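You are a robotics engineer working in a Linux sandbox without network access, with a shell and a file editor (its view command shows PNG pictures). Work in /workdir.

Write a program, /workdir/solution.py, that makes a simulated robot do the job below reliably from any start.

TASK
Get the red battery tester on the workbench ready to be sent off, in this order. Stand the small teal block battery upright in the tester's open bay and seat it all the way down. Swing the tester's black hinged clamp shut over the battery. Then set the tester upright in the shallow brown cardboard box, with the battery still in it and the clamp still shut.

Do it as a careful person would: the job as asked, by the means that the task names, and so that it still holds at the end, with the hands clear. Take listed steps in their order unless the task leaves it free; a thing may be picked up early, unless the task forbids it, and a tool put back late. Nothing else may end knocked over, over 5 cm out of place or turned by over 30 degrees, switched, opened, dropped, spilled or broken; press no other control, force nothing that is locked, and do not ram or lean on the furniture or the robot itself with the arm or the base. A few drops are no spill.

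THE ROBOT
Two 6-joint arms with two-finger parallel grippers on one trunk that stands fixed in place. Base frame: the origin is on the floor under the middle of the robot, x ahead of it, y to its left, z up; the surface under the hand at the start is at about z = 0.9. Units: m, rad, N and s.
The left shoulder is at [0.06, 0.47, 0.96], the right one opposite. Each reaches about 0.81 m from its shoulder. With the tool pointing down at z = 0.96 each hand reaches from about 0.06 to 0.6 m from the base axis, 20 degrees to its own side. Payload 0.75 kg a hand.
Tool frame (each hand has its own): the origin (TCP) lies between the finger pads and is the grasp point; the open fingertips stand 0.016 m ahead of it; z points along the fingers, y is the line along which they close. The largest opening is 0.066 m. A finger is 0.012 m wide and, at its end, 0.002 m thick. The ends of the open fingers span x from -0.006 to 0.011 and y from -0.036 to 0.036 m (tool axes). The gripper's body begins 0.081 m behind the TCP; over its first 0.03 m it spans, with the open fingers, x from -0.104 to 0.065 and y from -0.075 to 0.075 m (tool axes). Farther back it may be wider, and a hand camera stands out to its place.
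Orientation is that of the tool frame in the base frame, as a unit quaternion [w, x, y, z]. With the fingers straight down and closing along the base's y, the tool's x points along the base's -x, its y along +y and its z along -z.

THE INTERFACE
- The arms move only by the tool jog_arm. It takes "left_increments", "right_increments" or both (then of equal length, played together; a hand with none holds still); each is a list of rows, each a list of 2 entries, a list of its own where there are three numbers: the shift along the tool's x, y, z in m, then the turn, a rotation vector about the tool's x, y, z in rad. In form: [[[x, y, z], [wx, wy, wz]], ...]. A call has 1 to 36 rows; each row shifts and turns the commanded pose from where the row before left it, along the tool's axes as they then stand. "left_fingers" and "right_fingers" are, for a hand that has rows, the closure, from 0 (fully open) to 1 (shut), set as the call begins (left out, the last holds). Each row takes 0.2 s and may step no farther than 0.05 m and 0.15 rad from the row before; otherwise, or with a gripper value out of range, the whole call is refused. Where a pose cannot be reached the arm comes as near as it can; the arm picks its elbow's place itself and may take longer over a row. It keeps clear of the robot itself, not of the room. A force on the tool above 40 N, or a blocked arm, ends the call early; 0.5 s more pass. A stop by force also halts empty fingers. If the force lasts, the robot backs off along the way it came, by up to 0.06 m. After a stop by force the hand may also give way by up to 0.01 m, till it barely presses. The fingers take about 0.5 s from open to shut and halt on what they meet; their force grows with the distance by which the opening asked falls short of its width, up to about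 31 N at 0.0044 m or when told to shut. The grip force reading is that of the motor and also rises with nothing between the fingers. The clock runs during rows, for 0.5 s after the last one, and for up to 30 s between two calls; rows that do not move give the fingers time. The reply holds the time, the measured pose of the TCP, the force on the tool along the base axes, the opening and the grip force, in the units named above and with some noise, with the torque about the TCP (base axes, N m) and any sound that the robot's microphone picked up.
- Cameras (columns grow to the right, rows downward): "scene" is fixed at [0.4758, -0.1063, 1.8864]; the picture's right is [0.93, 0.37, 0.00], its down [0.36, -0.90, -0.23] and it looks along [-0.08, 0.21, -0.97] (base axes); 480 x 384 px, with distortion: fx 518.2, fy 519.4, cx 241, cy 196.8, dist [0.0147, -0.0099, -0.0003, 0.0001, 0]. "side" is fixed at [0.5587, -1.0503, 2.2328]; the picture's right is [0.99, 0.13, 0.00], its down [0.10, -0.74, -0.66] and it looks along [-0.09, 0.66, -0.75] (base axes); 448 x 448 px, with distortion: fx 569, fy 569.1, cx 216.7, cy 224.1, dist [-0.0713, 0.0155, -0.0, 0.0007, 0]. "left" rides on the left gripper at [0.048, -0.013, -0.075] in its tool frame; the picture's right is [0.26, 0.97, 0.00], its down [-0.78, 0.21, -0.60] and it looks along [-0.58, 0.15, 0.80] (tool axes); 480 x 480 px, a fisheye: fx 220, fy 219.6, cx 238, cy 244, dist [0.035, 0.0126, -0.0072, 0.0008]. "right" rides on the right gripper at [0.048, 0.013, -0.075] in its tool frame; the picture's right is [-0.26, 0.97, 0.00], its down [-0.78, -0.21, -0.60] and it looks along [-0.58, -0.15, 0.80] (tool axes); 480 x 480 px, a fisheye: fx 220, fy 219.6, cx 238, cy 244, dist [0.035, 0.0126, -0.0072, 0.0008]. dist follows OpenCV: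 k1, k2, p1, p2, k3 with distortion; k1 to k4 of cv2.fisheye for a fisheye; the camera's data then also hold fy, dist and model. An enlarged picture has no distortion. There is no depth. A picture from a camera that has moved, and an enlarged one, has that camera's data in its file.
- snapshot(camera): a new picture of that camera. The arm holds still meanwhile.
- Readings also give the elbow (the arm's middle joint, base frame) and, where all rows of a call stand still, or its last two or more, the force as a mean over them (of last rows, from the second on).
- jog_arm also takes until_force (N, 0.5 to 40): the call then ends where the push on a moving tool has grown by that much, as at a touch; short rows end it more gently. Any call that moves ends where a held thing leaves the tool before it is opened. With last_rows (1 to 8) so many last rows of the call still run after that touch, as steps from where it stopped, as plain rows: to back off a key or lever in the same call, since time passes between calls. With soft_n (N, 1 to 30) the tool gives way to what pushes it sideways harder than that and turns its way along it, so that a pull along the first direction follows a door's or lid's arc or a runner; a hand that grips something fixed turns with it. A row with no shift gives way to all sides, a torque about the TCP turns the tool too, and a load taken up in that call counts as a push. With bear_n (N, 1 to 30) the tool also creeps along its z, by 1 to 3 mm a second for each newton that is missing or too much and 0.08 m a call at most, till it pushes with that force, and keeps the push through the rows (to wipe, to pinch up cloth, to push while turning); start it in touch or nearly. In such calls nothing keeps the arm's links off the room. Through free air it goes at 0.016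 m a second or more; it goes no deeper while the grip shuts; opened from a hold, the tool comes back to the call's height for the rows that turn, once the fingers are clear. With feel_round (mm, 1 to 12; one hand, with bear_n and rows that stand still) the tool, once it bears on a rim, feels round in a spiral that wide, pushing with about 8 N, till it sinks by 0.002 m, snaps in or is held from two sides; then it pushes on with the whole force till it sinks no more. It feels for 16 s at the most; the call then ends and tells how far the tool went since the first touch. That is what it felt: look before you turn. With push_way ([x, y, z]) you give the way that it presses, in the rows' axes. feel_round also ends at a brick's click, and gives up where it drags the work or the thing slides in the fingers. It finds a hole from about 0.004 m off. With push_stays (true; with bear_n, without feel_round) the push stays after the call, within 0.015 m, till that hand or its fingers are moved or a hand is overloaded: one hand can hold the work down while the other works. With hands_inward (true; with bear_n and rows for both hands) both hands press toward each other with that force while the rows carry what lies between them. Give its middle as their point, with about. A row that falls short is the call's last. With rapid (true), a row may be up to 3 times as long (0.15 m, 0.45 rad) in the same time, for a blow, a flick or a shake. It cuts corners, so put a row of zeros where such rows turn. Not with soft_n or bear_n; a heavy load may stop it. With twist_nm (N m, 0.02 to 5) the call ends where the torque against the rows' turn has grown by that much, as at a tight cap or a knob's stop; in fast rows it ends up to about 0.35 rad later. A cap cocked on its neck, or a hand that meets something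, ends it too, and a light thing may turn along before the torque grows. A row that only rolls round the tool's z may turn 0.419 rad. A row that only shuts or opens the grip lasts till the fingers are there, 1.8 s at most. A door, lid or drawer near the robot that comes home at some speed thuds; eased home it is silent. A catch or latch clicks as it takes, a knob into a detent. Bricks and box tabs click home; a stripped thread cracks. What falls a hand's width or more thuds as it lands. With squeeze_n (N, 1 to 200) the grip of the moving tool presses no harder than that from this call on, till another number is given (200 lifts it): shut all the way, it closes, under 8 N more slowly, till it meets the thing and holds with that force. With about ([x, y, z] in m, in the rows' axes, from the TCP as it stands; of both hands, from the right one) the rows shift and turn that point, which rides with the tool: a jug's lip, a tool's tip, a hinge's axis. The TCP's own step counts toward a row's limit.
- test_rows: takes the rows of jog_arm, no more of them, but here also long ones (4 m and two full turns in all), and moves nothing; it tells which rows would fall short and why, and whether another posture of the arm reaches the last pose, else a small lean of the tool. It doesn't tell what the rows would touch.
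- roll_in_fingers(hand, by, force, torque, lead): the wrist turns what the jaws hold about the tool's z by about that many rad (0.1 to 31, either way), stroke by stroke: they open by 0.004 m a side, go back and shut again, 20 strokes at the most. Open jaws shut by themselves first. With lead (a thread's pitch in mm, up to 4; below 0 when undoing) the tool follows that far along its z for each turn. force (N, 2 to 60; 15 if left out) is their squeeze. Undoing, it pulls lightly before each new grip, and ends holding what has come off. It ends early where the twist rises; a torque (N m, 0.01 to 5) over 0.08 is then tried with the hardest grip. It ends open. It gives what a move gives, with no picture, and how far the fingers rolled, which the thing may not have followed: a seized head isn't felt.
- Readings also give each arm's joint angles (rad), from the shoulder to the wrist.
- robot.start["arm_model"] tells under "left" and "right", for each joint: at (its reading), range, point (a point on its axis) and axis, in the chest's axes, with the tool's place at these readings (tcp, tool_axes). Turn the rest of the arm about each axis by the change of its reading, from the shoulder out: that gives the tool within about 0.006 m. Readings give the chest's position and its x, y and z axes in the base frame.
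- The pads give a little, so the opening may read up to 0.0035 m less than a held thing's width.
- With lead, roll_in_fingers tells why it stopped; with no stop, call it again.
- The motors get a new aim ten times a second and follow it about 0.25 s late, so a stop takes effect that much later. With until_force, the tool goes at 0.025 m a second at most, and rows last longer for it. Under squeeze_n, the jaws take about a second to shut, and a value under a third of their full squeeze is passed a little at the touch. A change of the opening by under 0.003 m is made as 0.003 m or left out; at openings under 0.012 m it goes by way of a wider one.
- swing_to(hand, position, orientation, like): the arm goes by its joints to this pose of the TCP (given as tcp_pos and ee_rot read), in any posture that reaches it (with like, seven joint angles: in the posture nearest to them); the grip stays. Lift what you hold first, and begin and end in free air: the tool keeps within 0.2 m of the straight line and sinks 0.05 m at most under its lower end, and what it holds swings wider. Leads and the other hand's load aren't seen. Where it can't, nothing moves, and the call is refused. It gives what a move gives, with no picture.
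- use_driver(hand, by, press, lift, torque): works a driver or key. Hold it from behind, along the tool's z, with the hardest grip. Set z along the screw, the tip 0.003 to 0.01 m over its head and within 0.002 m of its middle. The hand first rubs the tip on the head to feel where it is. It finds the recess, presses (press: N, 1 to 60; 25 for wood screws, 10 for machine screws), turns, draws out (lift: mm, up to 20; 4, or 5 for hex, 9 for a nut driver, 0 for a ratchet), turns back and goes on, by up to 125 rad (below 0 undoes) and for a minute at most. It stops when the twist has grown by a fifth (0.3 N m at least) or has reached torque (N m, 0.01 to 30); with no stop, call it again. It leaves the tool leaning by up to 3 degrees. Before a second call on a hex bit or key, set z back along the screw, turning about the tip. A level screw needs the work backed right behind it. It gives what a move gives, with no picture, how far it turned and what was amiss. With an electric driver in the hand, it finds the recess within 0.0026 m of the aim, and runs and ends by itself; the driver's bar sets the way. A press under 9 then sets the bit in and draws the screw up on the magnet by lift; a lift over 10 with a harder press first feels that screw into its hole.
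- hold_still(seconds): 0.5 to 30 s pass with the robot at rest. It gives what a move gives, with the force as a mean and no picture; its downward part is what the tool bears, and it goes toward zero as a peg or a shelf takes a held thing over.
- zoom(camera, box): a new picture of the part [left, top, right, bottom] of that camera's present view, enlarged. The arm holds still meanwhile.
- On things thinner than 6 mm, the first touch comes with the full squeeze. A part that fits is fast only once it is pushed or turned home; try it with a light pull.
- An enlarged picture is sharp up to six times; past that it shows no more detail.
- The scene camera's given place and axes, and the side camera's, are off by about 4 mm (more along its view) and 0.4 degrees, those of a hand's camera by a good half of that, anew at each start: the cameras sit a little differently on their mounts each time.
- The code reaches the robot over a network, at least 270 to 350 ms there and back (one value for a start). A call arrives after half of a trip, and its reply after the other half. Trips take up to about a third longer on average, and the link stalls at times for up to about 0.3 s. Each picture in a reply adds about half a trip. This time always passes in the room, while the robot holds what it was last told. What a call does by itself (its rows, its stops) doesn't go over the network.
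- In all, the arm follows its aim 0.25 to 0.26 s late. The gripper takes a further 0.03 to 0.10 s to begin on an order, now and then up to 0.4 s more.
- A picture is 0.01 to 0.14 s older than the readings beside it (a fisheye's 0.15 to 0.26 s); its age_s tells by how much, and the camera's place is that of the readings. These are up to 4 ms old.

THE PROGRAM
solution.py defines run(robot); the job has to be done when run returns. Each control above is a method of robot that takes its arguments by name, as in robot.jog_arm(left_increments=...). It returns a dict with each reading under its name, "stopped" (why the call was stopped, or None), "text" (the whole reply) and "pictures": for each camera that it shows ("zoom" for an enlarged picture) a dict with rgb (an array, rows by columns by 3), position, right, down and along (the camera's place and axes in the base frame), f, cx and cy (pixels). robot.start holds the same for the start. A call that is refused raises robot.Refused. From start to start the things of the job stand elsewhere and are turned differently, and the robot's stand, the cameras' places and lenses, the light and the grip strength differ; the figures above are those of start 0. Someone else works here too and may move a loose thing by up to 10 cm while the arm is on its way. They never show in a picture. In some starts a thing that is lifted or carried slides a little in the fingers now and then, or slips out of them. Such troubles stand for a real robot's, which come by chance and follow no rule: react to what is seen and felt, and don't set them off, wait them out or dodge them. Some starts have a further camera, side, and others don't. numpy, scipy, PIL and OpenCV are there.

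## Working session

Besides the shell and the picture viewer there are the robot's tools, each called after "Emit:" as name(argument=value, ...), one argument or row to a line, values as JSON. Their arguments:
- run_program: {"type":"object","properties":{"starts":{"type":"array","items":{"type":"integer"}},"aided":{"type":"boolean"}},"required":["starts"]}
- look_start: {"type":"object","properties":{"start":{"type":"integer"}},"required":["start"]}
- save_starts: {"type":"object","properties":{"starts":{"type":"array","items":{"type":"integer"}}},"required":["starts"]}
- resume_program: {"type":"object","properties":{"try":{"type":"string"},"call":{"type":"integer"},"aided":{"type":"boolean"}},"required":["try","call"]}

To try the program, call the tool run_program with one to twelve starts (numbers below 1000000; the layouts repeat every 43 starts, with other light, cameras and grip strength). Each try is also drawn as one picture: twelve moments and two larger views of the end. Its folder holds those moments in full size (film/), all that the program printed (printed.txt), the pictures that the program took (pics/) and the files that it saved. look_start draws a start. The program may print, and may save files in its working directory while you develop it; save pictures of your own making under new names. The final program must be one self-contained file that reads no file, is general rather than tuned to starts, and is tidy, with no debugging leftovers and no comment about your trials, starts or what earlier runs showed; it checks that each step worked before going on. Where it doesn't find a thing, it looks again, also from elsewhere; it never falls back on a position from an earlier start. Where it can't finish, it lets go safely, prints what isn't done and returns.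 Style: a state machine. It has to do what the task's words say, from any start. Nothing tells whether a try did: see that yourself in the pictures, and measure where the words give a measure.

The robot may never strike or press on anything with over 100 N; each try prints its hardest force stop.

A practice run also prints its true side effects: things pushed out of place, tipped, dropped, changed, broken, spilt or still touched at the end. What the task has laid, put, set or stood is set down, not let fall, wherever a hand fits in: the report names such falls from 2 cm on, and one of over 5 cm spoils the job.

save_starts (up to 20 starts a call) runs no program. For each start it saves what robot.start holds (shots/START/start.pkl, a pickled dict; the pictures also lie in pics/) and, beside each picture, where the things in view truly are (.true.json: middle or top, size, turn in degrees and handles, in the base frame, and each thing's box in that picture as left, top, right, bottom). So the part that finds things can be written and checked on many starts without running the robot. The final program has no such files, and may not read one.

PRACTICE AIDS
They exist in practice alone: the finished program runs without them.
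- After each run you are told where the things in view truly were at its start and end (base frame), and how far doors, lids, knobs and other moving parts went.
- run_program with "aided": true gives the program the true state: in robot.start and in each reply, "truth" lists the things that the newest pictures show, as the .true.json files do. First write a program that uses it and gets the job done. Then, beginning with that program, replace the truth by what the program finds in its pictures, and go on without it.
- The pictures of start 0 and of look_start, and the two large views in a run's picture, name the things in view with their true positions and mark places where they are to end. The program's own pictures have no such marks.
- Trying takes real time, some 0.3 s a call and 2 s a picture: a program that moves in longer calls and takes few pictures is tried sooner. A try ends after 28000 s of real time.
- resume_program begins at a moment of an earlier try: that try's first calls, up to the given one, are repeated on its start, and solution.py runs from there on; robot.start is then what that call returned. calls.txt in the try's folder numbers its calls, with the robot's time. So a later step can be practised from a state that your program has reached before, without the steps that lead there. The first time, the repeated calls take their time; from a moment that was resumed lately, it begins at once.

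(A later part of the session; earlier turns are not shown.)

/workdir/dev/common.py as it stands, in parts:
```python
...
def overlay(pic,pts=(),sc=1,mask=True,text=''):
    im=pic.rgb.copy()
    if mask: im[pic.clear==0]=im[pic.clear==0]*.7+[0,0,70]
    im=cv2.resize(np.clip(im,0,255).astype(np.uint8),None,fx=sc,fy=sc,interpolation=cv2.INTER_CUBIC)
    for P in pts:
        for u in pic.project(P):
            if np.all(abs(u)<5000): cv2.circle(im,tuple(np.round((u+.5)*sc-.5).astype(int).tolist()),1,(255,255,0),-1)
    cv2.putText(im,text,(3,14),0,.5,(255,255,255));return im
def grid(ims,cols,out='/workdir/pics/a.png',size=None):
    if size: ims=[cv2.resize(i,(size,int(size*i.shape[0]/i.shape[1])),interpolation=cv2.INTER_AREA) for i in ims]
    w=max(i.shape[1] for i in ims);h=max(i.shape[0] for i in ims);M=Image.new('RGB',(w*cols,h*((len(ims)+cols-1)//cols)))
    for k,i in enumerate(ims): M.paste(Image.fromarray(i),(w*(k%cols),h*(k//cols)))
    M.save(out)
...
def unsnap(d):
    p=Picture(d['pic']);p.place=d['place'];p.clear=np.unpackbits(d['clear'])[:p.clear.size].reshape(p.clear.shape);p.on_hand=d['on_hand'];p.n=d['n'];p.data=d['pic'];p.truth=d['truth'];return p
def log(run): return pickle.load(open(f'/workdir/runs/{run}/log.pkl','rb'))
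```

```bash
cd /workdir && cat src/e_job.py
```

```text
# ---------------------------------------------------------------- the job

class State(enum.Enum):
    CLEAR_RIGHT_ARM = enum.auto()
    SURVEY = enum.auto()
    INSPECT = enum.auto()
    DECIDE = enum.auto()
    SHIFT = enum.auto()
    TAKE_BATTERY = enum.auto()
    SEAT_BATTERY = enum.auto()
    SHUT_CLAMP = enum.auto()
    TAKE_TESTER = enum.auto()
    BOX_TESTER = enum.auto()
    LET_GO = enum.auto()
    WITHDRAW = enum.auto()
    END = enum.auto()


class Load:
    """The thing in the fingers: how it was gripped, where it stood and its pose between the pads."""

    def __init__(self, name, way, origin, tool):
        self.name, self.way, self.origin, self.tries = name, way, origin, 0
        held, planned = inverse(tool) @ origin, inverse(way.poses[-1])
        self.held = pose(rot(np.cross(held[:3, :3] @ planned[1, :3], EYE[1]))) @ held
        self.held[1, 3] = planned[1, 3]


class Job:
    """The state machine. Each state is the method of its name and returns the next state."""

    MOST_TROUBLES = 12
    MOST_SHIFTS = 8

    def __init__(self, robot):
        self.robot, self.hand, self.scene = robot, Hand(robot), Scene()
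        self.planner = Planner(self.hand, self.scene)
        self.load = self.plan = self.boxed = None
        self.troubles, self.shifts = [], 0

    def run(self):
        state = State.CLEAR_RIGHT_ARM
        while state is not State.END:
            try:
                state = getattr(self, state.name.lower())()
            except (Trouble, self.robot.Refused) as trouble:
                self.troubles.append(str(trouble))
                print(f"{state.name}: {trouble}")
                state = State.END if state is State.WITHDRAW else State.LET_GO
        print("Not done: " + "; ".join(self.left_to_do()) if self.left_to_do() else "Done.")

    def left_to_do(self):
        steps = (("seating the battery in the bay", self.scene.loaded), ("shutting the clamp", self.scene.shut),
                 ("setting the tester in the box", self.boxed))
        return [step for step, done in steps if not done]

    # ------------------------------------------------------------ states

    def clear_right_arm(self):
        """The left hand does the work, so the right one waits in front of its own shoulder."""
        spot = self.hand.reach.shoulder * [1, -1, 1] + [0.23, 0, 0.21]
        if np.linalg.norm(spot - self.robot.start["right_tcp_pos"]) > 0.08:
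            self.robot.swing_to(hand="right", position=spot.tolist(), orientation=[0, 0, 1, 0],
                                like=list(self.robot.start["right_joint angles"]))
        return State.SURVEY

    def survey(self):
        """Finds the tester, the box, the battery and whatever else stands about."""
        hand, scene = self.hand, self.scene
        self.travel(self.lookout(len(self.troubles)), WIDEST)
        fixed = [self.snapshot(camera) for camera in ("scene", "side") if camera in self.robot.start["pictures"]]
        wide = [hand.look()]
        fits = [search_tester(picture, scene.clamp, scene.loaded) for picture in fixed + wide]
        fit = max(filter(None, fits), key=lambda found: found.share * min(found.count, 120), default=None)
        if fit is None or fit.share < 0.4:
            raise Trouble("the tester was not found")
        scene.tester, scene.battery = self.upright(fit.pose), None
        self.face_tester()
        fit = self.inspect_here()
        if fits[0] is not None and fits[0].share > 0.7 and gap_between(fits[0].pose, scene.tester)[0] < 0.03:
            scene.tester = self.upright(fits[0].pose)
            hand.correct_by(fit.picture, fit.seen, scene.tester)
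        wide[0].place = hand.corrected(wide[0].reading) @ hand.mount
        wide.append(hand.look())
        self.face(self.planner.box_views, self.planner.facing(search_box(fixed[:1] + wide)[0][:3, 3]))
        wide.append(hand.look())
        scene.box, score = search_box(fixed[:1] + wide)
        if score < 0.25:
            raise Trouble("the box was not found")
        scene.tester = self.upright(scene.tester)
        if not scene.loaded:
            self.find_battery(battery_spots(fixed[:1] + wide))
            wide.append(hand.look())
        self.find_others(fixed[:1] + wide)
        self.note_boxed()
        return State.DECIDE

    def inspect(self):
        self.face_tester()
        self.inspect_here()
        self.note_boxed()
        if not self.scene.loaded and self.scene.battery is None:
            raise Trouble("the battery is not seated in the bay")
        return State.DECIDE

    def decide(self):
        """Chooses the next step, and first turns or shifts a thing that stands awkwardly for the arm."""
        scene, planner = self.scene, self.planner
        if not self.left_to_do():
            return State.WITHDRAW
        if not scene.loaded and scene.clamp < 100 * DEG:
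            raise Trouble("the clamp is not open")
        grips = planner.shut_grips if scene.shut else planner.open_grips
        if self.plan_shift("tester", grips, planner.tester_steps(), [HERE]):
            return State.SHIFT
        if scene.loaded:
            return State.TAKE_TESTER if scene.shut else State.SHUT_CLAMP
        if self.plan_shift("battery", planner.battery_grips, planner.battery_steps(), [HERE]):
            return State.SHIFT
        return State.TAKE_BATTERY

    def shift(self):
        name, grip, place = self.plan
        self.shifts += 1
        self.take(name, grip)
        self.put(place)
        if name == "tester":
            return State.INSPECT
        self.find_battery([place[:2, 3]])
        return State.DECIDE

    def take_battery(self):
        self.plan = self.choose(self.planner.insertions, self.scene.tester, self.scene.solids("tester", "battery"),
                                self.planner.taking_costs())
        self.take("battery", self.plan.take)
        return State.SEAT_BATTERY

    def seat_battery(self):
        """Steers the battery over the bay by what the hand's camera shows of both, and lowers it home."""
        hand, scene, load = self.hand, self.scene, self.load

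        def way():
            return insertion_way(inverse(load.held), load.way.width)

        self.travel(scene.tester @ way().poses[0])
        self.see_both(0.03)
        for height, within in ((26 * MM, 2.5 * MM), (18 * MM, 1.3 * MM)):
            for _ in range(5):
                target = shifted(scene.tester @ way().poses[2], height * UP)
                if hand.is_at(target, within):
                    break
                hand.settle(target, within, 3)
                self.see_both(0.015)
            else:
                raise Trouble("the battery could not be brought over the bay")
        if self.lower(scene.tester @ way().poses[2]) > 7 * MM:
            raise Trouble("the battery does not go down into the bay")
        self.release(way().opening)
        scene.battery, scene.loaded = None, True
        return State.INSPECT

    def shut_clamp(self):
        hand, scene = self.hand, self.scene
        way = self.choose(self.planner.pushes, scene.tester, scene.solids("tester"))
        self.travel(scene.tester @ way.poses[0], way.opening)
        self.see_tester(0.03)
        hand.settle(scene.tester @ way.poses[1], 2.5 * MM)
        for part in (way.poses[2:4], way.poses[4:6], way.poses[6:-1]):
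            hand.move(*(scene.tester @ part), step=5 * MM)
        hand.move(shifted(scene.tester @ way.poses[-1], 0.015 * UP))
        scene.clamp = 0.0
        return State.INSPECT

    def take_tester(self):
        self.take("tester", self.choose(self.planner.shut_grips, self.scene.tester, self.scene.solids("tester"),
                                        self.planner.boxing_costs()))
        return State.BOX_TESTER

    def box_tester(self):
        """Carries the tester over the box, makes sure that the box is still there and sets it down."""
        for _ in range(4):
            place, cost = self.planner.resting_place(self.load.way)
            if cost >= HOPELESS:
                raise Trouble("no place in the box is within reach")
            self.travel(shifted(place, CARRY * UP) @ inverse(self.load.held))
            if not self.box_has_moved():
                self.see_load()
                self.put(place)
                return State.INSPECT
        raise Trouble("the box is not seen at rest")

    def let_go(self):
        """After trouble: sets down what is still held, where it came from, and draws back."""
        hand, load = self.hand, self.load
        if load is None or not self.holding():
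            self.release(max(hand.opening, 0.03))
        elif load.tries < 3:
            load.tries += 1
            hand.move(shifted(hand.pose, 0.02 * UP), step=0.01)
            self.put(load.origin)
        else:
            self.lower(shifted(hand.pose, (BENCH - skin_of(self.scene.shape(load.name, hand.pose @ load.held))[:, 2].min()) * UP))
            self.release(load.way.opening)
        return State.SURVEY if len(self.troubles) < self.MOST_TROUBLES else State.WITHDRAW

    def withdraw(self):
        self.travel(self.lookout(0))
        return State.END

    # ------------------------------------------------------------ choosing

    def choose(self, ways, frame, solids, extra=0.0):
        way, cost = self.planner.best(ways, frame, solids, extra)
        if cost >= HOPELESS:
            raise Trouble("no way to do the step from here")
        return way

    def plan_shift(self, name, grips, steps, rests):
        cost = self.planner.outlook(steps, getattr(self.scene, name), self.scene.solids(name))
        found = self.shifts < self.MOST_SHIFTS and cost > 6 and self.planner.shift(name, grips, steps, rests, cost - 3)
        if found:
            self.plan = (name, *found)
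        return bool(found)

    def lookout(self, turn):
        """One of a few poses high over the bench's front edge."""
        bearing = (-0.85, -0.6, -1.05)[turn % 3]
        return pose(tool_axes(bearing + 0.5, 0.2), self.hand.reach.shoulder + rot_z(bearing) @ [0.37, 0, 0.22])

    # ------------------------------------------------------------ seeing

    def snapshot(self, camera):
        return Picture(self.robot.snapshot(camera=camera)["pictures"][camera])

    def upright(self, T):
        return flat_pose(*T[:2, 3], yaw_of(T), self.scene.floor_under(T))

    def face(self, ways, frame):
        self.travel(frame @ self.planner.best(ways, frame, self.scene.solids())[0].poses[0], WIDEST)

    def see_tester(self, may_move, picture=None, clamp_known=True):
        """Measures the standing tester with the hand's camera, and the hand's lean by it."""
        scene = self.scene
        picture = picture or self.hand.look(skin_of(scene.shape("tester", scene.tester)))
        state = (scene.clamp if clamp_known else None, scene.loaded)
        fit = fit_tester(picture, scene.tester, *state)
        if fit.share < 0.75:
            fit = max(filter(None, (fit, search_tester(picture, *state))), key=lambda found: found.share)
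        if not clamp_known and fit.count:
            fit = self.see_clamp(fit)
        if fit.share < 0.6 or fit.count < 50 or lean_of(fit.pose) > 10 * DEG:
            raise Trouble("the tester is not seen standing where it was")
        distance, angle = gap_between(self.upright(fit.pose), scene.tester)
        self.hand.level_by(picture, fit.seen, scene.floor_under(fit.pose))
        scene.tester = self.upright(fit.pose)
        if distance > may_move or angle > may_move / 0.1:
            raise Trouble("the tester has moved")
        return fit

    def see_clamp(self, fit):
        """Measures the clamp's angle, and the tester better with the clamp's help."""
        scene = self.scene
        for _ in range(2):
            angle, black = clamp_angle(fit.picture, fit.seen)
            rest = 0.0 if angle < 15 * DEG else CLAMP_OPEN if angle > 100 * DEG else angle
            fit = fit_tester(fit.picture, fit.pose, rest, scene.loaded)
        if black < 0.45:
            raise Trouble("the clamp is not seen well")
        scene.clamp = rest if abs(angle - rest) < 10 * DEG else angle
        return fit

    def face_tester(self):
        self.face(self.planner.shut_views if self.scene.shut else self.planner.open_views, self.scene.tester)

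    def inspect_here(self):
        """Measures the clamp's angle and whether the battery stands on the floor of the bay."""
        scene = self.scene
        sweep = [apply(clamp_frame(angle), corners(CLAMP_TAB)) for angle in (0, 1, CLAMP_OPEN)]
        picture = self.hand.look(apply(scene.tester, np.vstack([corners(CASE)] + sweep)))
        fit = self.see_tester(0.06, picture, clamp_known=False)
        points = battery_showing(inverse(fit.seen)[:3, 3], scene.clamp)
        if len(points) > 15:
            teal = picture.sample(picture.teal().astype(float), picture.project(apply(fit.seen, points)))
            scene.loaded = bool(teal.mean() > 0.15)
        if scene.loaded and not scene.shut:
            seat = shifted(HERE, SEAT)
            in_front = [(inverse(seat) @ T, part) for T, part in tester_solids(HERE, scene.clamp)]
            battery = fit_battery(picture, scene.tester @ seat, in_front, (3, 3, 8, 5, 5, 8))
            standing = inverse(scene.tester @ seat) @ battery.pose
            if battery.share < 0.5 or standing[2, 3] > 4 * MM or lean_of(standing) > 10 * DEG:
                raise Trouble("the battery is not seated")
        return fit

    def find_others(self, pictures):
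        """Finds what else stands about; what crowds the work is also looked at from above."""
        scene = self.scene
        scene.others = []
        known = scene.solids()
        scene.others = find_obstacles(pictures, known)
        work = [T for T in (scene.tester, scene.battery) if T is not None]
        near = [solid for solid in scene.others if clearance(work, np.zeros((1, 3)), [solid], 0.2).min() < 0.13]
        if near:
            T, cuboid = max(near, key=lambda solid: np.prod(solid[1][1]))
            self.face(self.planner.top_views, self.planner.facing(T[:3, 3] + cuboid[1] * UP))
            scene.others = find_obstacles(pictures + [self.hand.look()], known)

    def box_has_moved(self):
        """Looks at the box again, and notes where it is if that is elsewhere."""
        box, score = search_box([self.snapshot("scene"), self.hand.look()])
        distance, angle = gap_between(box, self.scene.box)
        moved = score > 0.2 and (distance > 12 * MM or abs(wrap(angle, np.pi)) > 4 * DEG)
        if moved:
            self.scene.box = box
        return moved

    def note_boxed(self):
        self.boxed = self.scene.in_box(apply(self.scene.tester, corners(CASE)), -3 * MM)

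    def find_battery(self, spots):
        """Looks closely at these places until the battery is found and its plus side told."""
        scene = self.scene
        for spot in list(spots)[:3]:
            scene.battery = flat_pose(*spot, 0)
            frame = self.planner.facing(np.array([*spot, BENCH + 0.02]))
            for turn in (0, 1, -1):
                self.face(self.planner.battery_views, frame @ pose(rot_z(turn)))
                picture = self.hand.look(apply(frame, corners(block(-40, 40, -40, 40, -20, 30))))
                fit = search_battery(picture, spot, scene.floor_under(frame) - BENCH)
                if fit.share < 0.65 or fit.count < 40:
                    break
                found, lead = marked_way_round(fit)
                scene.battery = self.at_rest(found)
                if lead > 0.4 or turn < 0:
                    return
        scene.battery = None
        raise Trouble("the battery was not found")

    def at_rest(self, T):
        """The nearest pose in which the battery rests on one of its faces."""
        up = T[2, :3] * (abs(T[2, :3]) == abs(T[2, :3]).max())
        axes = rot(np.cross(T[:3, :3] @ unit(up), UP)) @ T[:3, :3]
        T = pose(axes, apply(T, BATTERY.mean(0)) - axes @ BATTERY.mean(0))
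        return shifted(T, (self.scene.floor_under(T) - apply(T, corners(BATTERY))[:, 2].min()) * UP)

    def see_battery(self, may_move):
        """Measures the resting battery with the hand's camera, and the hand's height by it."""
        hand, scene = self.hand, self.scene
        picture = hand.look(apply(scene.battery, corners(grown(BATTERY, 10 * MM))))
        nudges = sorted(itertools.product((0, -12, 12), (0, -12, 12), [0]), key=np.linalg.norm)
        fit = best_fit(fit_battery(picture, shifted(scene.battery, np.array(nudge) * MM)) for nudge in nudges)
        if fit.worth < 0.5 or gap_between(fit.pose, scene.battery)[0] > may_move:
            raise Trouble("the battery is not seen where it was")
        hand.offset[2] += self.at_rest(fit.pose)[2, 3] - fit.pose[2, 3]
        scene.battery = self.at_rest(fit.pose)

    def see_load(self):
        """Measures how the thing sits in the fingers."""
        hand, scene, load = self.hand, self.scene, self.load
        if not self.holding() or abs(hand.opening - load.way.width) > 5 * MM:
            raise Trouble(f"the {load.name} has slipped out of the fingers")
        guess = hand.pose @ load.held
        if load.name == "tester":
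            picture = hand.look(apply(guess, corners(CASE)))
            fit = best_fit(fit_tester(picture, T, scene.clamp, scene.loaded) for T in slides(guess, hand.pose))
        else:
            picture = hand.look(apply(guess, corners(grown(BATTERY, 5 * MM))))
            fit = fit_held_battery(picture, guess, hand.pose)
        if fit.worth < 0.3:
            raise Trouble(f"the {load.name} does not sit right in the fingers")
        load.held = inverse(hand.pose) @ fit.pose

    def see_both(self, may_move):
        """Measures the held battery and the tester from the same place."""
        self.see_load()
        picture = self.hand.look(apply(self.scene.tester, corners(CASE)))
        picture.cover(apply(inverse(self.hand.mount) @ self.load.held, corners(grown(BATTERY, 2 * MM))))
        self.see_tester(may_move, picture)

    # ------------------------------------------------------------ moving

    def holding(self):
        return self.hand.opening > 8 * MM and self.hand.reply["left_finger_force"] > 8

    def travel(self, goal, opening=None):
        hand, load = self.hand, self.load
        points = gripper_points(round(max(hand.opening, opening or 0), 3))
        if load is None:
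            hand.move(*self.planner.route(goal, points, self.scene.solids() + [BENCH_TOP]), opening=opening)
            return
        points = np.vstack([points, skin_of(self.scene.shape(load.name, load.held))])
        for T in self.planner.route(goal, points, self.scene.solids(load.name) + [BENCH_TOP], True):
            if gap_between(hand.pose, T)[0] > 4 * MM:
                hand.move(T, step=0.02)
                hand.settle(T, 3 * MM, 2)

    def take(self, name, way):
        """Steers the fingers round the thing by sight, grips it and lifts it a little."""
        hand, scene = self.hand, self.scene
        see = self.see_tester if name == "tester" else self.see_battery
        self.travel(getattr(scene, name) @ way.poses[0], way.opening)
        for T, may_move in zip(way.poses[1:], (0.03, 0.01)):
            see(may_move)
            arrived = hand.settle(getattr(scene, name) @ T)
        if not arrived:
            raise Trouble(f"the fingers did not get round the {name}")
        hand.grip(0.0)
        self.load = Load(name, way, getattr(scene, name), hand.pose)
        self.see_load()
        hand.settle(shifted(hand.pose, 0.02 * UP), 3 * MM, 3)
        self.see_load()

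    def put(self, place):
        """Carries the load over the place, sets it down and lets go."""
        load = self.load
        self.travel(shifted(place, 0.025 * UP) @ inverse(load.held))
        with contextlib.suppress(Trouble):
            self.see_load()
        self.hand.settle(shifted(place, 0.012 * UP) @ inverse(load.held), 2.5 * MM)
        if self.lower(place @ inverse(load.held)) > 0.02:
            raise Trouble(f"something is under the {load.name}")
        setattr(self.scene, load.name, place)
        self.release(load.way.opening)

    def lower(self, target):
        """Lowers the hand to the target and on until the load bears; gives how far above it that was."""
        hand = self.hand
        hand.move(target, step=4 * MM)
        for count in range(5):
            before = hand.pose[2, 3]
            hand.move(pose(target[:3, :3], [*target[:2, 3], before - 4 * MM]), step=3 * MM)
            if before - hand.pose[2, 3] < MM and (count or hand.pose[2, 3] < target[2, 3] + MM):
                break
        return hand.pose[2, 3] - target[2, 3]

    def release(self, opening):
        hand = self.hand
        self.load = None
        hand.grip(opening)
        hand.move(shifted(backed(hand.pose, 0.05), 0.01 * UP), step=0.01)


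def run(robot):
    Job(robot).run()
```

```bash
cd /workdir && cat dev/dbg.py dev/common.py dev/t7.py dev/t8.py dev/sum.py dev/p1.py; ls runs
```

```text
import pickle,builtins,time,traceback
np.set_printoptions(precision=4,suppress=True,linewidth=200)
_F=open('dbg.txt','w')
def dprint(*a): builtins.print(*a,file=_F,flush=True)
GOAL=[HERE];LOG=[];J=[None];TR={}
def truth(r): return {t['name']+('_top' if 'top' in t else ''):t for t in r.get('truth',[])}
def nm(w):
    if w is None:return '--'
    T=w.poses[-1];return f"h{np.arctan2(-T[0,1],T[1,1])/DEG:.0f}t{np.arctan2(-T[2,0],-T[2,2])/DEG:.0f}"
def pl(T):return 'None' if T is None else f"({T[0,3]*1e3:.0f},{T[1,3]*1e3:.0f},{T[2,3]*1e3-900:.1f} y{yaw_of(T)/DEG:.0f} l{lean_of(T)/DEG:.1f})"
def v(a,k=1,n=0):return '['+' '.join(f"{x*k:.{n}f}" for x in a)+']'
class Proxy:
    def __init__(s,r): s.r=r;s.start=r.start;s.Refused=r.Refused;s.n=0
    def __getattr__(s,k):
        def f(**kw):
            r=getattr(s.r,k)(**kw);s.n+=1;TR.update(truth(r))
            if k in('jog_arm','swing_to'):
                H=J[0].hand;old=H.reply;H.reply=r;M=H.reading;P=H.pose;H.reply=old
                extra=[l for l in r['text'].split('\n') if not l.startswith(('left_','right_','chest','clock')) and 'joints allow' not in l];o=''
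                tr=truth(r)
                for q in('battery tester','block battery'):
                    if q in tr:o+=f" {q[-6]}{v(np.array(tr[q]['centre'])-[0,0,.9],1e3)}{tr[q]['yaw']:.0f}/{tr[q]['tilt']}"
                if 'battery tester contact clamp' in tr:o+=f" cl{tr['battery tester contact clamp']['now']:.0f}"
                dprint(f"   .{s.n} t{r['clock']:.0f} n{len(kw.get('left_increments',[]))} p{v(P[:3,3]-[0,0,.9],1e3)} e{v(P[:3,3]-GOAL[0][:3,3],1e3)} q{v((H.reach.joints(M)[0]-H.reach.joints(H.aim)[0])[1:3],1e3)} op{r['left_opening']*1e3:.0f}/{r['left_finger_force']:.0f}{o}",r['stopped'] or '',extra or '')
            else: s.last=(s.n,list(r['pictures'].values())[0])
            return r
        return f
_pi=Picture.__init__
def _pinit(s,d):
    _pi(s,d);s.data=d;s.n=J[0].robot.n if J[0] else 0
Picture.__init__=_pinit
def snap(p):return dict(n=p.n,pic={k:x for k,x in p.data.items()},place=p.place.copy(),clear=np.packbits(p.clear),on_hand=p.on_hand,truth=dict(TR))
def wrapf(name,show,keep=None):
    f=globals()[name]
    def g(*a,**k):
        r=f(*a,**k)
        if sys._getframe(1).f_code.co_name not in('<genexpr>','<listcomp>','search_tester','search_battery') or name.startswith('search'):
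            dprint('  ',name,show(r,*a));LOG.append((name,keep(r,*a) if keep else None))
        return r
    globals()[name]=g
import sys
print=lambda *a:(builtins.print(*a) if a[0].startswith(("Done","Not done")) else None)
_sf=lambda r,p,*a:'None' if r is None else f"#{r.picture.n} {r.share:.2f} {r.count} {pl(r.pose)}"
_kf=lambda r,p,*a:dict(p=snap(r.picture if r else p),seen=r and r.seen,share=r and r.share,args=a,mount=J[0].hand.mount,opening=J[0].hand.opening)
for _n in('fit_held_battery','best_fit','fit_tester','fit_battery','search_tester','search_battery'):wrapf(_n,_sf,_kf)
wrapf('clamp_angle',lambda r,*a:f"{r[0]/DEG:.0f} {r[1]:.2f}",lambda r,p,seen:dict(p=snap(p),seen=seen,r=r))
wrapf('marked_way_round',lambda r,*a:f"{pl(r[0])} {r[1]:.2f}")
wrapf('search_box',lambda r,*a:f"{pl(r[0])} {r[1]:.2f}",lambda r,ps,*a:dict(ps=[snap(p) for p in ps],r=r))
wrapf('find_obstacles',lambda r,*a:' '.join(v([*T[:2,3],*c[1]],1e3) for T,c in r if T[1,3]>-.1),lambda r,ps,known:dict(ps=[snap(p) for p in ps],r=r,known=known))
def wrapm(cls,name,before=None,after=None):
    f=getattr(cls,name)
    def g(s,*a,**k):
        if before:dprint(before(s,*a))
        try:r=f(s,*a,**k)
        except Trouble as t:
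            if before and name.upper() in State.__members__:dprint('!!!',t)
            raise
        if after:dprint(after(s,r,*a))
        return r
    setattr(cls,name,g)
for _s in State:
    if _s.name!='END':wrapm(Job,_s.name.lower(),lambda s,n=_s.name:f"== {n} T{pl(s.scene.tester)} B{pl(s.scene.battery)} cl{s.scene.clamp/DEG:.0f} loaded{s.scene.loaded} skew{v(s.hand.skew,1/DEG,1)} off{v(s.hand.offset,1e3)}")
wrapm(Job,'take',lambda s,n,w:f" take {n} {nm(w)}")
wrapm(Job,'put',lambda s,p:f" put {pl(p)}")
wrapm(Job,'lower',lambda s,p:f" lower {pl(p)}")
wrapm(Job,'choose',None,lambda s,r,*a:f" choose {nm(r)}")
wrapm(Job,'see_load',None,lambda s,r,*a:f"   tip in load {v(apply(inverse(s.load.held),TIP),1e3,1)} turn {v(rot_vector((s.load.way.poses[-1]@s.load.held)[:3,:3]),1/DEG)}")
wrapm(Job,'see_both',None,lambda s,r,*a:f"   foot in bay {pl(shifted(inverse(s.scene.tester)@s.hand.pose@s.load.held,-SEAT+[0,0,.9]))}")
_mv=Hand.move
def _move(s,*t,**k):
    GOAL[0]=t[-1];return _mv(s,*t,**k)
Hand.move=_move
def run(robot):
    J[0]=Job(Proxy(robot))
    try:J[0].run()
    except Exception:
        dprint(traceback.format_exc());raise
    finally:pickle.dump(LOG,open('log.pkl','wb'))
import sys,pickle,glob,json,time,os
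for _f in sorted(glob.glob('/workdir/src/[a-e]_*.py')): exec(compile(open(_f).read(),_f,'exec'))
from PIL import Image
np.set_printoptions(precision=4,suppress=True,linewidth=170)
def meas(r,side='left'):
    q=r[side+'_ee_rot'];return pose(Rotation.from_quat([*q[1:],q[0]]).as_matrix(),r[side+'_tcp_pos'])
def truth(r): return {t['name']+('_top' if 'top' in t else ''):t for t in r['truth']}
def shot(s):
    T={}
    for f in glob.glob(f'/workdir/shots/{s}/pics/*.true.json'):
        for t in json.load(open(f))['things']: T[t['name']+('_top' if 'top' in t else '')]=t
    return pickle.load(open(f'/workdir/shots/{s}/start.pkl','rb')),T
def tpose(t): return flat_pose(*(t.get('centre') or t['top'])[:2],t['yaw']*DEG)
def handpic(data,r,side='left'):
    p=Picture(data);p.cover_fingers(inverse(meas(r,side))@p.place,r[side+'_opening']);return p
def overlay(pic,pts=(),sc=1,mask=True,text=''):
    im=pic.rgb.copy()
    if mask: im[pic.clear==0]=im[pic.clear==0]*.7+[0,0,70]
    im=cv2.resize(np.clip(im,0,255).astype(np.uint8),None,fx=sc,fy=sc,interpolation=cv2.INTER_CUBIC)
    for P in pts:
        for u in pic.project(P):
            if np.all(abs(u)<5000): cv2.circle(im,tuple(np.round((u+.5)*sc-.5).astype(int).tolist()),1,(255,255,0),-1)
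    cv2.putText(im,text,(3,14),0,.5,(255,255,255));return im
def grid(ims,cols,out='/workdir/pics/a.png',size=None):
    if size: ims=[cv2.resize(i,(size,int(size*i.shape[0]/i.shape[1])),interpolation=cv2.INTER_AREA) for i in ims]
    w=max(i.shape[1] for i in ims);h=max(i.shape[0] for i in ims);M=Image.new('RGB',(w*cols,h*((len(ims)+cols-1)//cols)))
    for k,i in enumerate(ims): M.paste(Image.fromarray(i),(w*(k%cols),h*(k//cols)))
    M.save(out)
def loadpic(f):
    d=json.load(open(f.replace('.png','.json')));d=d.get('camera',d) if isinstance(d.get('camera'),dict) else d;d['rgb']=np.array(Image.open(f).convert('RGB'));return Picture(d)
def wire(im,pic,T,cub,sc=1,col=(0,255,255)):
    C=corners(cub);U=(pic.project(apply(T,C))+.5)*sc-.5
    for i in range(8):
        for j in range(i):
            if bin(i^j).count('1')==1:cv2.line(im,tuple(np.round(U[i]*16).astype(int).tolist()),tuple(np.round(U[j]*16).astype(int).tolist()),col,1,cv2.LINE_AA,4)
def logpic(l):
    p=Picture(l['pic']);p.place=l['place'];p.cover_fingers(l['mount'],l['opening']);return p
def unsnap(d):
    p=Picture(d['pic']);p.place=d['place'];p.clear=np.unpackbits(d['clear'])[:p.clear.size].reshape(p.clear.shape);p.on_hand=d['on_hand'];p.n=d['n'];p.data=d['pic'];p.truth=d['truth'];return p
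def log(run): return pickle.load(open(f'/workdir/runs/{run}/log.pkl','rb'))
from common import *
# held battery: sequential tracking against truth
for run in sys.argv[2:]:
  o=run;done=set();held=None;ims=[]
  for name,l in log(run):
    if name in('fit_battery','fit_held_battery') and l['p']['n'] not in done:
        p=unsnap(l['p']);done.add(p.n);g=l['args'][0];t=p.truth['block battery'];H=p.place@inverse(l['mount'])
        if l['opening']>.03:held=None;continue
        if held is None:
            held=inverse(H)@g;ax=held[1,:3]*(abs(held[1,:3])>.7);held=pose(rot(np.cross(held[:3,:3]@unit(ax),EYE[1])))@held;held[1,3]=0
        if sys.argv[1]=='1':p.clear[:]=1
        f=fit_held_battery(p,H@held,H);held=inverse(H)@f.pose
        o+=f" #{p.n} {f.worth:.2f} z{(apply(f.pose,[0,0,.024])[2]-t['centre'][2])*1e3:.0f} l{lean_of(f.pose)/DEG:.0f}/{t['tilt']}"
  print(o)
from common import *
ims=[]
for run in sys.argv[1:]:
  o=run;done=set()
  for name,l in log(run):
    if name=='best_fit' and l['opening']>.03 and l['p']['n'] not in done and len(done)<5 and l['share'] and l['p']['truth']['block battery']['centre'][2]<.93:
        p=unsnap(l['p']);done.add(p.n);t=p.truth['block battery'];g=p.place@l['seen'];g=flat_pose(g[0,3]+.004,g[1,3]-.004,t['yaw']*DEG)
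        f=best_fit(fit_battery(p,shifted(g,np.array(n)*MM)) for n in sorted(itertools.product((0,-12,12),(0,-12,12),[0]),key=np.linalg.norm))
        o+=f" #{p.n} old{l['share']:.2f} z{(p.place@l['seen'])[2,3]*1e3-900:.0f} new{f.worth:.2f} z{f.pose[2,3]*1e3-900:.0f} dy{wrap(yaw_of(f.pose)-t['yaw']*DEG,np.pi)/DEG:.0f};"
        p.rgb=255*(p.rgb/255)**.7;ims.append(overlay(p,[apply(f.seen,battery_edges(inverse(f.seen)[:3,3])[:,:3])],text=f"{p.n}"))
  print(o)
grid(ims[:8],4,size=330)
import sys,glob,re
for d in sorted(glob.glob(f'/workdir/runs/{sys.argv[1]}_start*')):
    o=[];t=open(d+'/dbg.txt').read()
    for l in t.split('\n'):
        if l.startswith('=='):o.append(l.split()[1].lower().replace('_battery','B').replace('_tester','T'))
        elif l.startswith('!!!'):o.append('<<'+l[4:]+'>>')
        elif l.startswith((' choose',' take')):o.append(l.split()[-1])
        elif l.startswith(('Traceback',)):o.append('CRASH '+t.strip().split('\n')[-1])
    o=[x for x in o if x not in('decide','clear_right_arm','let_go')]
    print(d.split('/')[-1],' '.join(x for i,x in enumerate(o) if not i or x!=o[i-1])[:int(sys.argv[2]) if sys.argv[2:] else 500])
from common import *
class FakeRobot:
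    def __init__(s,st): s.start=st
def setup(s):
    st,T=shot(s);H=Hand(FakeRobot(st));S=Scene();S.tester=tpose(T['battery tester']);S.battery=tpose(T['block battery']);S.box=tpose(T['ornament box_top'])
    b=T.get('pool water tester read button');px,py=(b['centre'][0]+.063,b['centre'][1]) if b else (.6,.4)
    S.others=[(flat_pose(px,py,0),block(-94,94,-54,54,0,54)),(flat_pose(px,py,0),block(0,80,-35,35,0,88)),(flat_pose(px+.08,py-.12,0),block(-18,18,-18,18,0,66))]
    return H,S
def nm(w):
    if w is None:return '--'
    T=w.poses[-1];return f"h{np.arctan2(-T[0,1],T[1,1])/DEG:.0f}t{np.arctan2(-T[2,0],-T[2,2])/DEG:.0f}"
def pl(T):return f"({T[0,3]:.2f},{T[1,3]:.2f},{yaw_of(T)/DEG:.0f})"
if __name__=='__main__':
  P=None
  for s in (map(int,sys.argv[1:]) if sys.argv[1:] else range(43)):
    H,S=setup(s);t0=time.time()
    if P is None:
        P=Planner(H,S)
        for k in('pushes','shut_grips','open_grips'):print(k,' '.join(nm(w) for w in getattr(P,k)))
    P.hand,P.scene=H,S;o=f"{s} {pl(S.tester)}"
    for k in range(3):
        steps=P.tester_steps();c=P.outlook(steps,S.tester,S.solids('tester'))
        sh=P.shift('tester',P.open_grips,steps,[HERE],c-3)
        if sh is None:break
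        S.tester=sh[1];o+=f" {c:.0f} SHIFT {nm(sh[0])} {pl(sh[1])}"
    for k in range(2):
        steps=P.battery_steps();c=P.outlook(steps,S.battery,S.solids('battery'))
        sh=P.shift('battery',P.battery_grips,steps,[HERE],c-3)
        if sh is None:break
        S.battery=sh[1];o+=f" {c:.0f} BAT {nm(sh[0])}"
    i,ci=P.best(P.insertions,S.tester,S.solids('tester','battery'),P.taking_costs())
    p,cp=P.best(P.pushes,S.tester,S.solids('tester','battery'))
    l,cl=P.best(P.shut_grips,S.tester,S.solids('tester','battery'),P.boxing_costs())
    print(o,f"ins {nm(i)} {ci:.1f} push {nm(p)} {cp:.1f} lift {nm(l)} {cl:.1f} {time.time()-t0:.0f}s")
004_start0
005_start0
005_start3
006_start0
007_start3
008_start5
008_start6
009_start14
009_start21
009_start3
010_start3
011_start14
011_start3
012_start3
013_start0
013_start1
013_start2
013_start4
013_start5
013_start6
014_start0
014_start1
014_start2
014_start4
```

```bash
cd /workdir && cat runs/014_start1/dbg.txt | cut -c1-230 | head -90; ls runs/014_start1 runs/014_start1/pics | head -60
```

```text
== CLEAR_RIGHT_ARM TNone BNone cl115 loadedFalse skew[0.0 0.0 0.0] off[0 0 0]
== SURVEY TNone BNone cl115 loadedFalse skew[0.0 0.0 0.0] off[0 0 0]
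   .1 t2 n6 p[304 191 278] e[-1 -1 -2] q[21 -6] op66/0 t[597 159 39]36/0 a[455 323 24]-139/0 cl115  
   search_tester #2 0.85 356 (585,149,0.3 y37 l0.1)
   search_tester #3 0.31 149 (596,248,-0.1 y86 l0.2)
   search_tester #4 0.82 336 (601,154,16.0 y40 l3.9)
   .5 t8 n10 p[516 152 204] e[2 -1 -4] q[-5 5] op66/0 t[597 159 39]36/0 a[455 323 24]-139/0 cl115  
   fit_tester #6 0.17 69 (584,145,18.8 y37 l3.3)
   search_tester #6 0.92 371 (605,138,5.9 y38 l5.5)
   clamp_angle 112 0.81
   fit_tester #6 0.86 384 (605,138,6.0 y38 l5.4)
   clamp_angle 112 0.81
   fit_tester #6 0.86 384 (605,138,6.0 y38 l5.4)
   search_box (573,-104,0.0 y3 l0.0) 0.31
   .8 t14 n13 p[395 97 267] e[-0 2 0] q[24 -3] op66/0 t[597 159 39]36/0 a[455 323 24]-139/0 cl115  
   search_box (568,-104,0.0 y3 l0.0) 0.31
   .10 t18 n11 p[459 310 158] e[1 1 0] q[-10 11] op66/0 t[597 159 39]36/0 a[455 323 24]-139/0 cl115  
   search_battery #11 0.93 93 (447,319,0.6 y45 l5.7)
   marked_way_round (447,319,0.6 y-135 l5.7) 0.88
   find_obstacles [556 44 10 46 42] [586 406 60 100 42] [581 397 93 48 66] [502 366 20 12 90] [575 394 62 46 90] [576 394 46 32 126]
   .13 t23 n12 p[585 395 147] e[-1 -1 -2] q[29 -8] op66/0 t[597 159 39]36/0 a[455 323 24]-139/0 cl115  
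   find_obstacles [556 44 10 46 42] [586 405 101 57 42] [586 401 98 52 66] [502 366 20 12 90] [596 398 48 82 90] [600 396 38 50 126]
== DECIDE T(585,149,0.0 y37 l0.0) B(445,320,0.0 y-135 l0.0) cl115 loadedFalse skew[1.3 5.2 -1.3] off[-7 -1 -0]
== SHIFT T(585,149,0.0 y37 l0.0) B(445,320,0.0 y-135 l0.0) cl115 loadedFalse skew[1.3 5.2 -1.3] off[-7 -1 -0]
 take battery h-0t-30
   .15 t33 n29 p[420 293 84] e[-1 -2 2] q[-16 -1] op40/0 t[597 159 39]36/0 a[455 323 24]-139/0 cl115  
   best_fit #16 0.74 98 (452,314,-1.3 y-136 l8.4)
   .17 t36 n6 p[433 298 57] e[-0 -0 -0] q[-12 -6] op40/0 t[597 159 39]36/0 a[455 323 24]-139/0 cl115  
   best_fit #18 0.77 102 (447,313,0.5 y-137 l2.9)
   .19 t38 n5 p[440 304 38] e[2 -1 0] q[-9 -12] op40/0 t[597 159 39]36/0 a[455 323 24]-139/0 cl115  
   .20 t39 n1 p[439 306 36] e[0 1 -2] q[22 -7] op40/0 t[597 159 39]36/0 a[455 323 24]-139/0 cl115  
   .21 t41 n4 p[439 306 36] e[0 1 -2] q[22 -7] op16/23 t[597 159 39]36/0 a[455 323 24]-139/0 cl115  
   fit_held_battery #22 0.62 40 (454,316,1.3 y-137 l13.4)
   tip in load [1.8 -2.9 23.2] turn [-0 13 -0]
   .23 t44 n5 p[438 306 56] e[-1 -0 0] q[26 14] op16/23 t[597 159 39]36/0 a[454 322 43]-139/0 cl115  
   fit_held_battery #24 0.62 40 (453,316,21.4 y-138 l13.1)
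   tip in load [1.8 -2.8 23.0] turn [-0 13 -0]
 put (415,320,0.0 y-75 l0.0)
   .25 t48 n11 p[416 310 62] e[1 -0 -0] q[31 -2] op16/23 t[597 159 39]36/0 a[424 320 51]-78/16 cl115  
   fit_held_battery #26 0.61 43 (413,319,25.2 y-75 l0.3)
   tip in load [1.8 0.1 22.7] turn [-0 13 -0]
   .27 t50 n4 p[416 311 50] e[-1 0 1] q[-12 -3] op16/23 t[597 159 39]36/0 a[424 322 40]-78/16 cl115  
 lower (418,311,37.1 y105 l162.9)
   .28 t52 n4 p[418 310 37] e[0 -1 0] q[-9 -8] op16/23 t[597 159 39]36/0 a[426 321 27]-78/16 cl115  
   .29 t53 n2 p[418 310 37] e[1 -1 4] q[-11 -19] op16/23 t[597 159 39]36/0 a[426 321 26]-78/16 cl115  
   .30 t55 n4 p[417 311 33] e[-0 -0 0] q[-9 -8] op40/0 t[597 159 39]36/0 a[428 313 24]-78/0 cl115  
   .31 t57 n8 p[422 298 90] e[1 1 -1] q[29 8] op40/0 t[597 159 39]36/0 a[428 313 24]-78/0 cl115  
   .32 t60 n12 p[433 312 159] e[-1 1 1] q[22 -1] op66/0 t[597 159 39]36/0 a[428 313 24]-78/0 cl115  
   search_battery #33 1.00 100 (422,309,-0.0 y104 l7.4)
   marked_way_round (422,309,-0.0 y-76 l7.4) 0.73
== DECIDE T(585,149,0.0 y37 l0.0) B(419,309,0.0 y-75 l0.0) cl115 loadedFalse skew[1.3 5.2 -1.3] off[-7 -1 1]
== TAKE_BATTERY T(585,149,0.0 y37 l0.0) B(419,309,0.0 y-75 l0.0) cl115 loadedFalse skew[1.3 5.2 -1.3] off[-7 -1 1]
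 choose h-0t45
 take battery h-0t45
   .34 t66 n13 p[407 350 79] e[-2 -2 -1] q[-10 -3] op40/0 t[597 159 39]36/0 a[428 313 24]-78/0 cl115  
   best_fit #35 0.63 75 (413,327,-3.2 y-70 l2.8)
   .36 t68 n5 p[405 350 62] e[0 0 2] q[22 -1] op40/0 t[597 159 39]36/0 a[428 313 24]-78/0 cl115  
   best_fit #37 0.61 69 (415,325,-2.0 y-64 l2.9)
   .38 t71 n5 p[412 332 45] e[-0 -1 -0] q[-11 -6] op40/0 t[597 159 39]36/0 a[428 313 24]-78/0 cl115  
   .39 t73 n4 p[412 332 44] e[-0 -1 -1] q[-11 -2] op16/23 t[597 159 39]36/0 a[429 314 24]-67/2 cl115  
   fit_held_battery #40 0.48 42 (418,322,-16.6 y-63 l4.6)
   tip in load [-5.3 -1.1 47.0] turn [-0 4 0]
   .41 t76 n5 p[412 332 64] e[-0 0 -0] q[23 14] op16/22 t[597 159 39]36/0 a[428 314 43]-68/2 cl115  
   fit_held_battery #42 0.51 44 (417,322,3.2 y-63 l4.7)
   tip in load [-5.5 -1.3 47.1] turn [-1 4 1]
== SEAT_BATTERY T(585,149,0.0 y37 l0.0) B(416,325,0.0 y-64 l0.0) cl115 loadedFalse skew[1.3 5.2 -1.3] off[-7 -1 6]
   .43 t79 n5 p[412 332 121] e[-0 0 -1] q[23 20] op16/23 t[597 159 39]36/0 a[426 316 97]-68/2 cl115  
   .44 t82 n14 p[491 115 129] e[2 0 4] q[-14 18] op16/23 t[597 159 39]36/0 a[522 128 101]-11/1 cl115  
   .45 t83 n1 p[489 114 125] e[0 -1 -0] q[-12 7] op16/23 t[597 159 39]36/0 a[520 127 97]-11/2 cl115  
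   .46 t86 n10 p[561 160 125] e[-1 -2 -3] q[-7 11] op16/23 t[597 159 39]36/0 a[581 180 99]38/3 cl115  
   fit_held_battery #47 0.46 40 (572,170,65.2 y37 l0.5)
   tip in load [-5.4 -1.5 47.1] turn [-1 4 1]
   fit_tester #48 0.88 249 (585,145,3.8 y35 l0.5)
   foot in bay (-31,2,31.5 y2 l0.3)
   .49 t90 n6 p[587 176 112] e[0 0 -3] q[0 -8] op16/23 t[597 159 39]36/0 a[608 196 87]36/6 cl115  
   fit_held_battery #50 0.49 43 (598,187,52.5 y35 l0.9)
   tip in load [-5.0 -1.6 47.3] turn [0 5 1]
   fit_tester #51 0.80 225 (586,146,0.5 y35 l0.7)
   foot in bay (-0,1,22.3 y-0 l1.6)
   .52 t92 n1 p[587 176 103] e[0 -1 -5] q[42 -6] op16/23 t[597 159 39]36/0 a[608 196 77]35/8 cl115  
   .53 t93 n1 p[586 178 110] e[-0 1 2] q[38 5] op16/23 t[597 159 39]36/0 a[608 198 83]36/7 cl115  
   .54 t94 n1 p[587 178 111] e[0 1 3] q[-2 16] op16/23 t[597 159 39]36/0 a[608 198 85]36/7 cl115  
   fit_held_battery #55 0.49 43 (598,188,51.0 y35 l0.1)
   tip in load [-4.6 -1.5 47.5] turn [0 5 0]
   fit_tester #56 0.81 231 (583,148,-0.5 y35 l0.5)
   foot in bay (1,0,21.4 y0 l0.5)
   .57 t97 n1 p[586 177 109] e[0 -1 1] q[-5 1] op16/22 t[597 159 39]36/0 a[607 196 83]36/8 cl115  
   fit_held_battery #58 0.47 41 (598,186,49.0 y35 l0.4)
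   tip in load [-4.6 -1.4 47.6] turn [1 5 0]
   fit_tester #59 0.81 229 (585,146,0.3 y35 l0.4)
runs/014_start1:
calls.txt
dbg.txt
film
film.png
log.pkl
pics
printed.txt
solution.py

runs/014_start1/pics:
000_left.json
000_left.png
000_right.json
000_right.png
000_scene.json
000_scene.png
000_side.json
000_side.png
002_scene.json
002_scene.png
003_side.json
003_side.png
004_left.json
004_left.png
007_zoom.json
007_zoom.png
008_left.json
008_left.png
011_left.json
011_left.png
013_zoom.json
013_zoom.png
014_left.json
014_left.png
017_left.json
017_left.png
020_zoom.json
020_zoom.png
022_zoom.json
022_zoom.png
027_zoom.json
027_zoom.png
030_zoom.json
030_zoom.png
032_zoom.json
032_zoom.png
041_zoom.json
041_zoom.png
044_zoom.json
044_zoom.png
046_zoom.json
046_zoom.png
050_zoom.json
050_zoom.png
052_zoom.json
052_zoom.png
059_zoom.json
059_zoom.png
060_zoom.json
```

View /workdir/start0/pics/000_side.png

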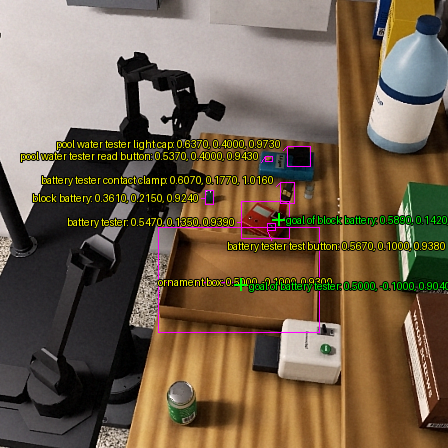

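```bash
cd /workdir/dev && cat > v14.py <<'E'
from common import *
ims=[]
for a in sys.argv[1:]:
  run,ns=a.split(':');ns=[int(x) for x in ns.split(',')];done=set()
  for name,l in log(run):
    if l and 'p' in l and l['p']['n'] in ns and l['p']['n'] not in done:
        p=unsnap(l['p']);done.add(p.n);p.rgb=255*(p.rgb/255)**.7
        ims.append(overlay(p,[],mask=False,text=f"{run} {p.n}"))
grid(ims,4,size=360)
E
python3 v14.py 014_start1:16,22,26,35,37,40,47,58 014_start2:20,22,24,30; grep -n "fit_held\|best_fit" ../runs/014_start2/dbg.txt ../runs/014_start4/dbg.txt | cut -c1-120 | head -50
```

```text
../runs/014_start2/dbg.txt:27:   best_fit #17 0.94 99 (534,210,8.6 y-142 l0.7)
../runs/014_start2/dbg.txt:29:   best_fit #19 0.80 83 (532,211,1.0 y-142 l3.1)
../runs/014_start2/dbg.txt:32:   fit_held_battery #22 0.78 49 (535,210,-0.8 y-142 l0.5)
../runs/014_start2/dbg.txt:35:   fit_held_battery #24 0.81 51 (533,210,16.2 y-142 l0.4)
../runs/014_start2/dbg.txt:41:   fit_held_battery #28 0.63 42 (437,209,20.8 y-105 l1.1)
../runs/014_start2/dbg.txt:58:   best_fit #38 0.78 94 (448,203,1.1 y-105 l1.3)
../runs/014_start2/dbg.txt:60:   best_fit #40 0.78 93 (449,202,-0.7 y-102 l0.5)
../runs/014_start2/dbg.txt:63:   fit_held_battery #43 0.47 34 (449,200,-0.0 y-102 l0.3)
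../runs/014_start2/dbg.txt:66:   fit_held_battery #45 0.55 41 (449,193,10.8 y-102 l3.9)
../runs/014_start2/dbg.txt:72:   fit_held_battery #49 0.52 39 (537,144,67.7 y9 l0.2)
../runs/014_start2/dbg.txt:77:   fit_held_battery #52 0.57 43 (565,149,55.5 y10 l0.4)
../runs/014_start2/dbg.txt:83:   fit_held_battery #56 0.59 44 (566,151,47.5 y10 l0.3)
../runs/014_start2/dbg.txt:90:   fit_held_battery #61 0.59 44 (566,151,44.4 y9 l0.6)
../runs/014_start2/dbg.txt:96:   fit_held_battery #65 0.57 43 (566,149,50.0 y10 l0.1)
../runs/014_start2/dbg.txt:102:   fit_held_battery #69 0.57 43 (565,151,46.6 y10 l0.1)
../runs/014_start2/dbg.txt:108:   fit_held_battery #73 0.59 44 (565,149,47.8 y10 l0.2)
../runs/014_start2/dbg.txt:119:   fit_held_battery #79 0.56 42 (450,201,25.4 y-103 l0.2)
../runs/014_start2/dbg.txt:153:   best_fit #101 0.77 92 (452,207,10.6 y-100 l2.3)
../runs/014_start2/dbg.txt:155:   best_fit #103 0.74 88 (452,204,-1.7 y-97 l1.1)
../runs/014_start2/dbg.txt:158:   fit_held_battery #106 0.48 36 (452,203,0.1 y-97 l0.1)
../runs/014_start2/dbg.txt:161:   fit_held_battery #108 0.49 37 (451,204,18.9 y-97 l0.2)
../runs/014_start2/dbg.txt:167:   fit_held_battery #112 0.51 38 (537,144,65.9 y10 l0.2)
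../runs/014_start2/dbg.txt:172:   fit_held_battery #115 0.53 40 (566,147,56.2 y11 l0.1)
../runs/014_start2/dbg.txt:178:   fit_held_battery #119 0.50 38 (566,148,46.3 y10 l0.5)
../runs/014_start2/dbg.txt:183:   fit_held_battery #122 0.55 41 (566,146,49.8 y11 l0.5)
../runs/014_start2/dbg.txt:188:   fit_held_battery #125 0.56 42 (566,148,47.2 y11 l0.1)
../runs/014_start2/dbg.txt:195:   fit_held_battery #130 0.59 44 (568,147,50.1 y11 l0.5)
../runs/014_start2/dbg.txt:247:   best_fit #159 0.80 154 (540,120,-0.0 y13 l0.7)
../runs/014_start2/dbg.txt:251:   best_fit #162 0.78 159 (539,121,17.8 y13 l0.7)
../runs/014_start2/dbg.txt:258:   best_fit #168 0.65 133 (400,-74,84.8 y20 l1.5)
../runs/014_start2/dbg.txt:263:   best_fit #171 0.72 140 (401,-73,28.4 y21 l1.6)
../runs/014_start4/dbg.txt:28:   best_fit #16 0.55 66 (483,350,5.1 y-122 l2.9)
../runs/014_start4/dbg.txt:30:   best_fit #18 0.53 59 (481,351,0.1 y-118 l2.7)
../runs/014_start4/dbg.txt:33:   fit_held_battery #21 0.62 46 (482,351,1.4 y-118 l0.4)
../runs/014_start4/dbg.txt:36:   fit_held_battery #23 0.66 49 (481,351,19.3 y-119 l0.3)
```

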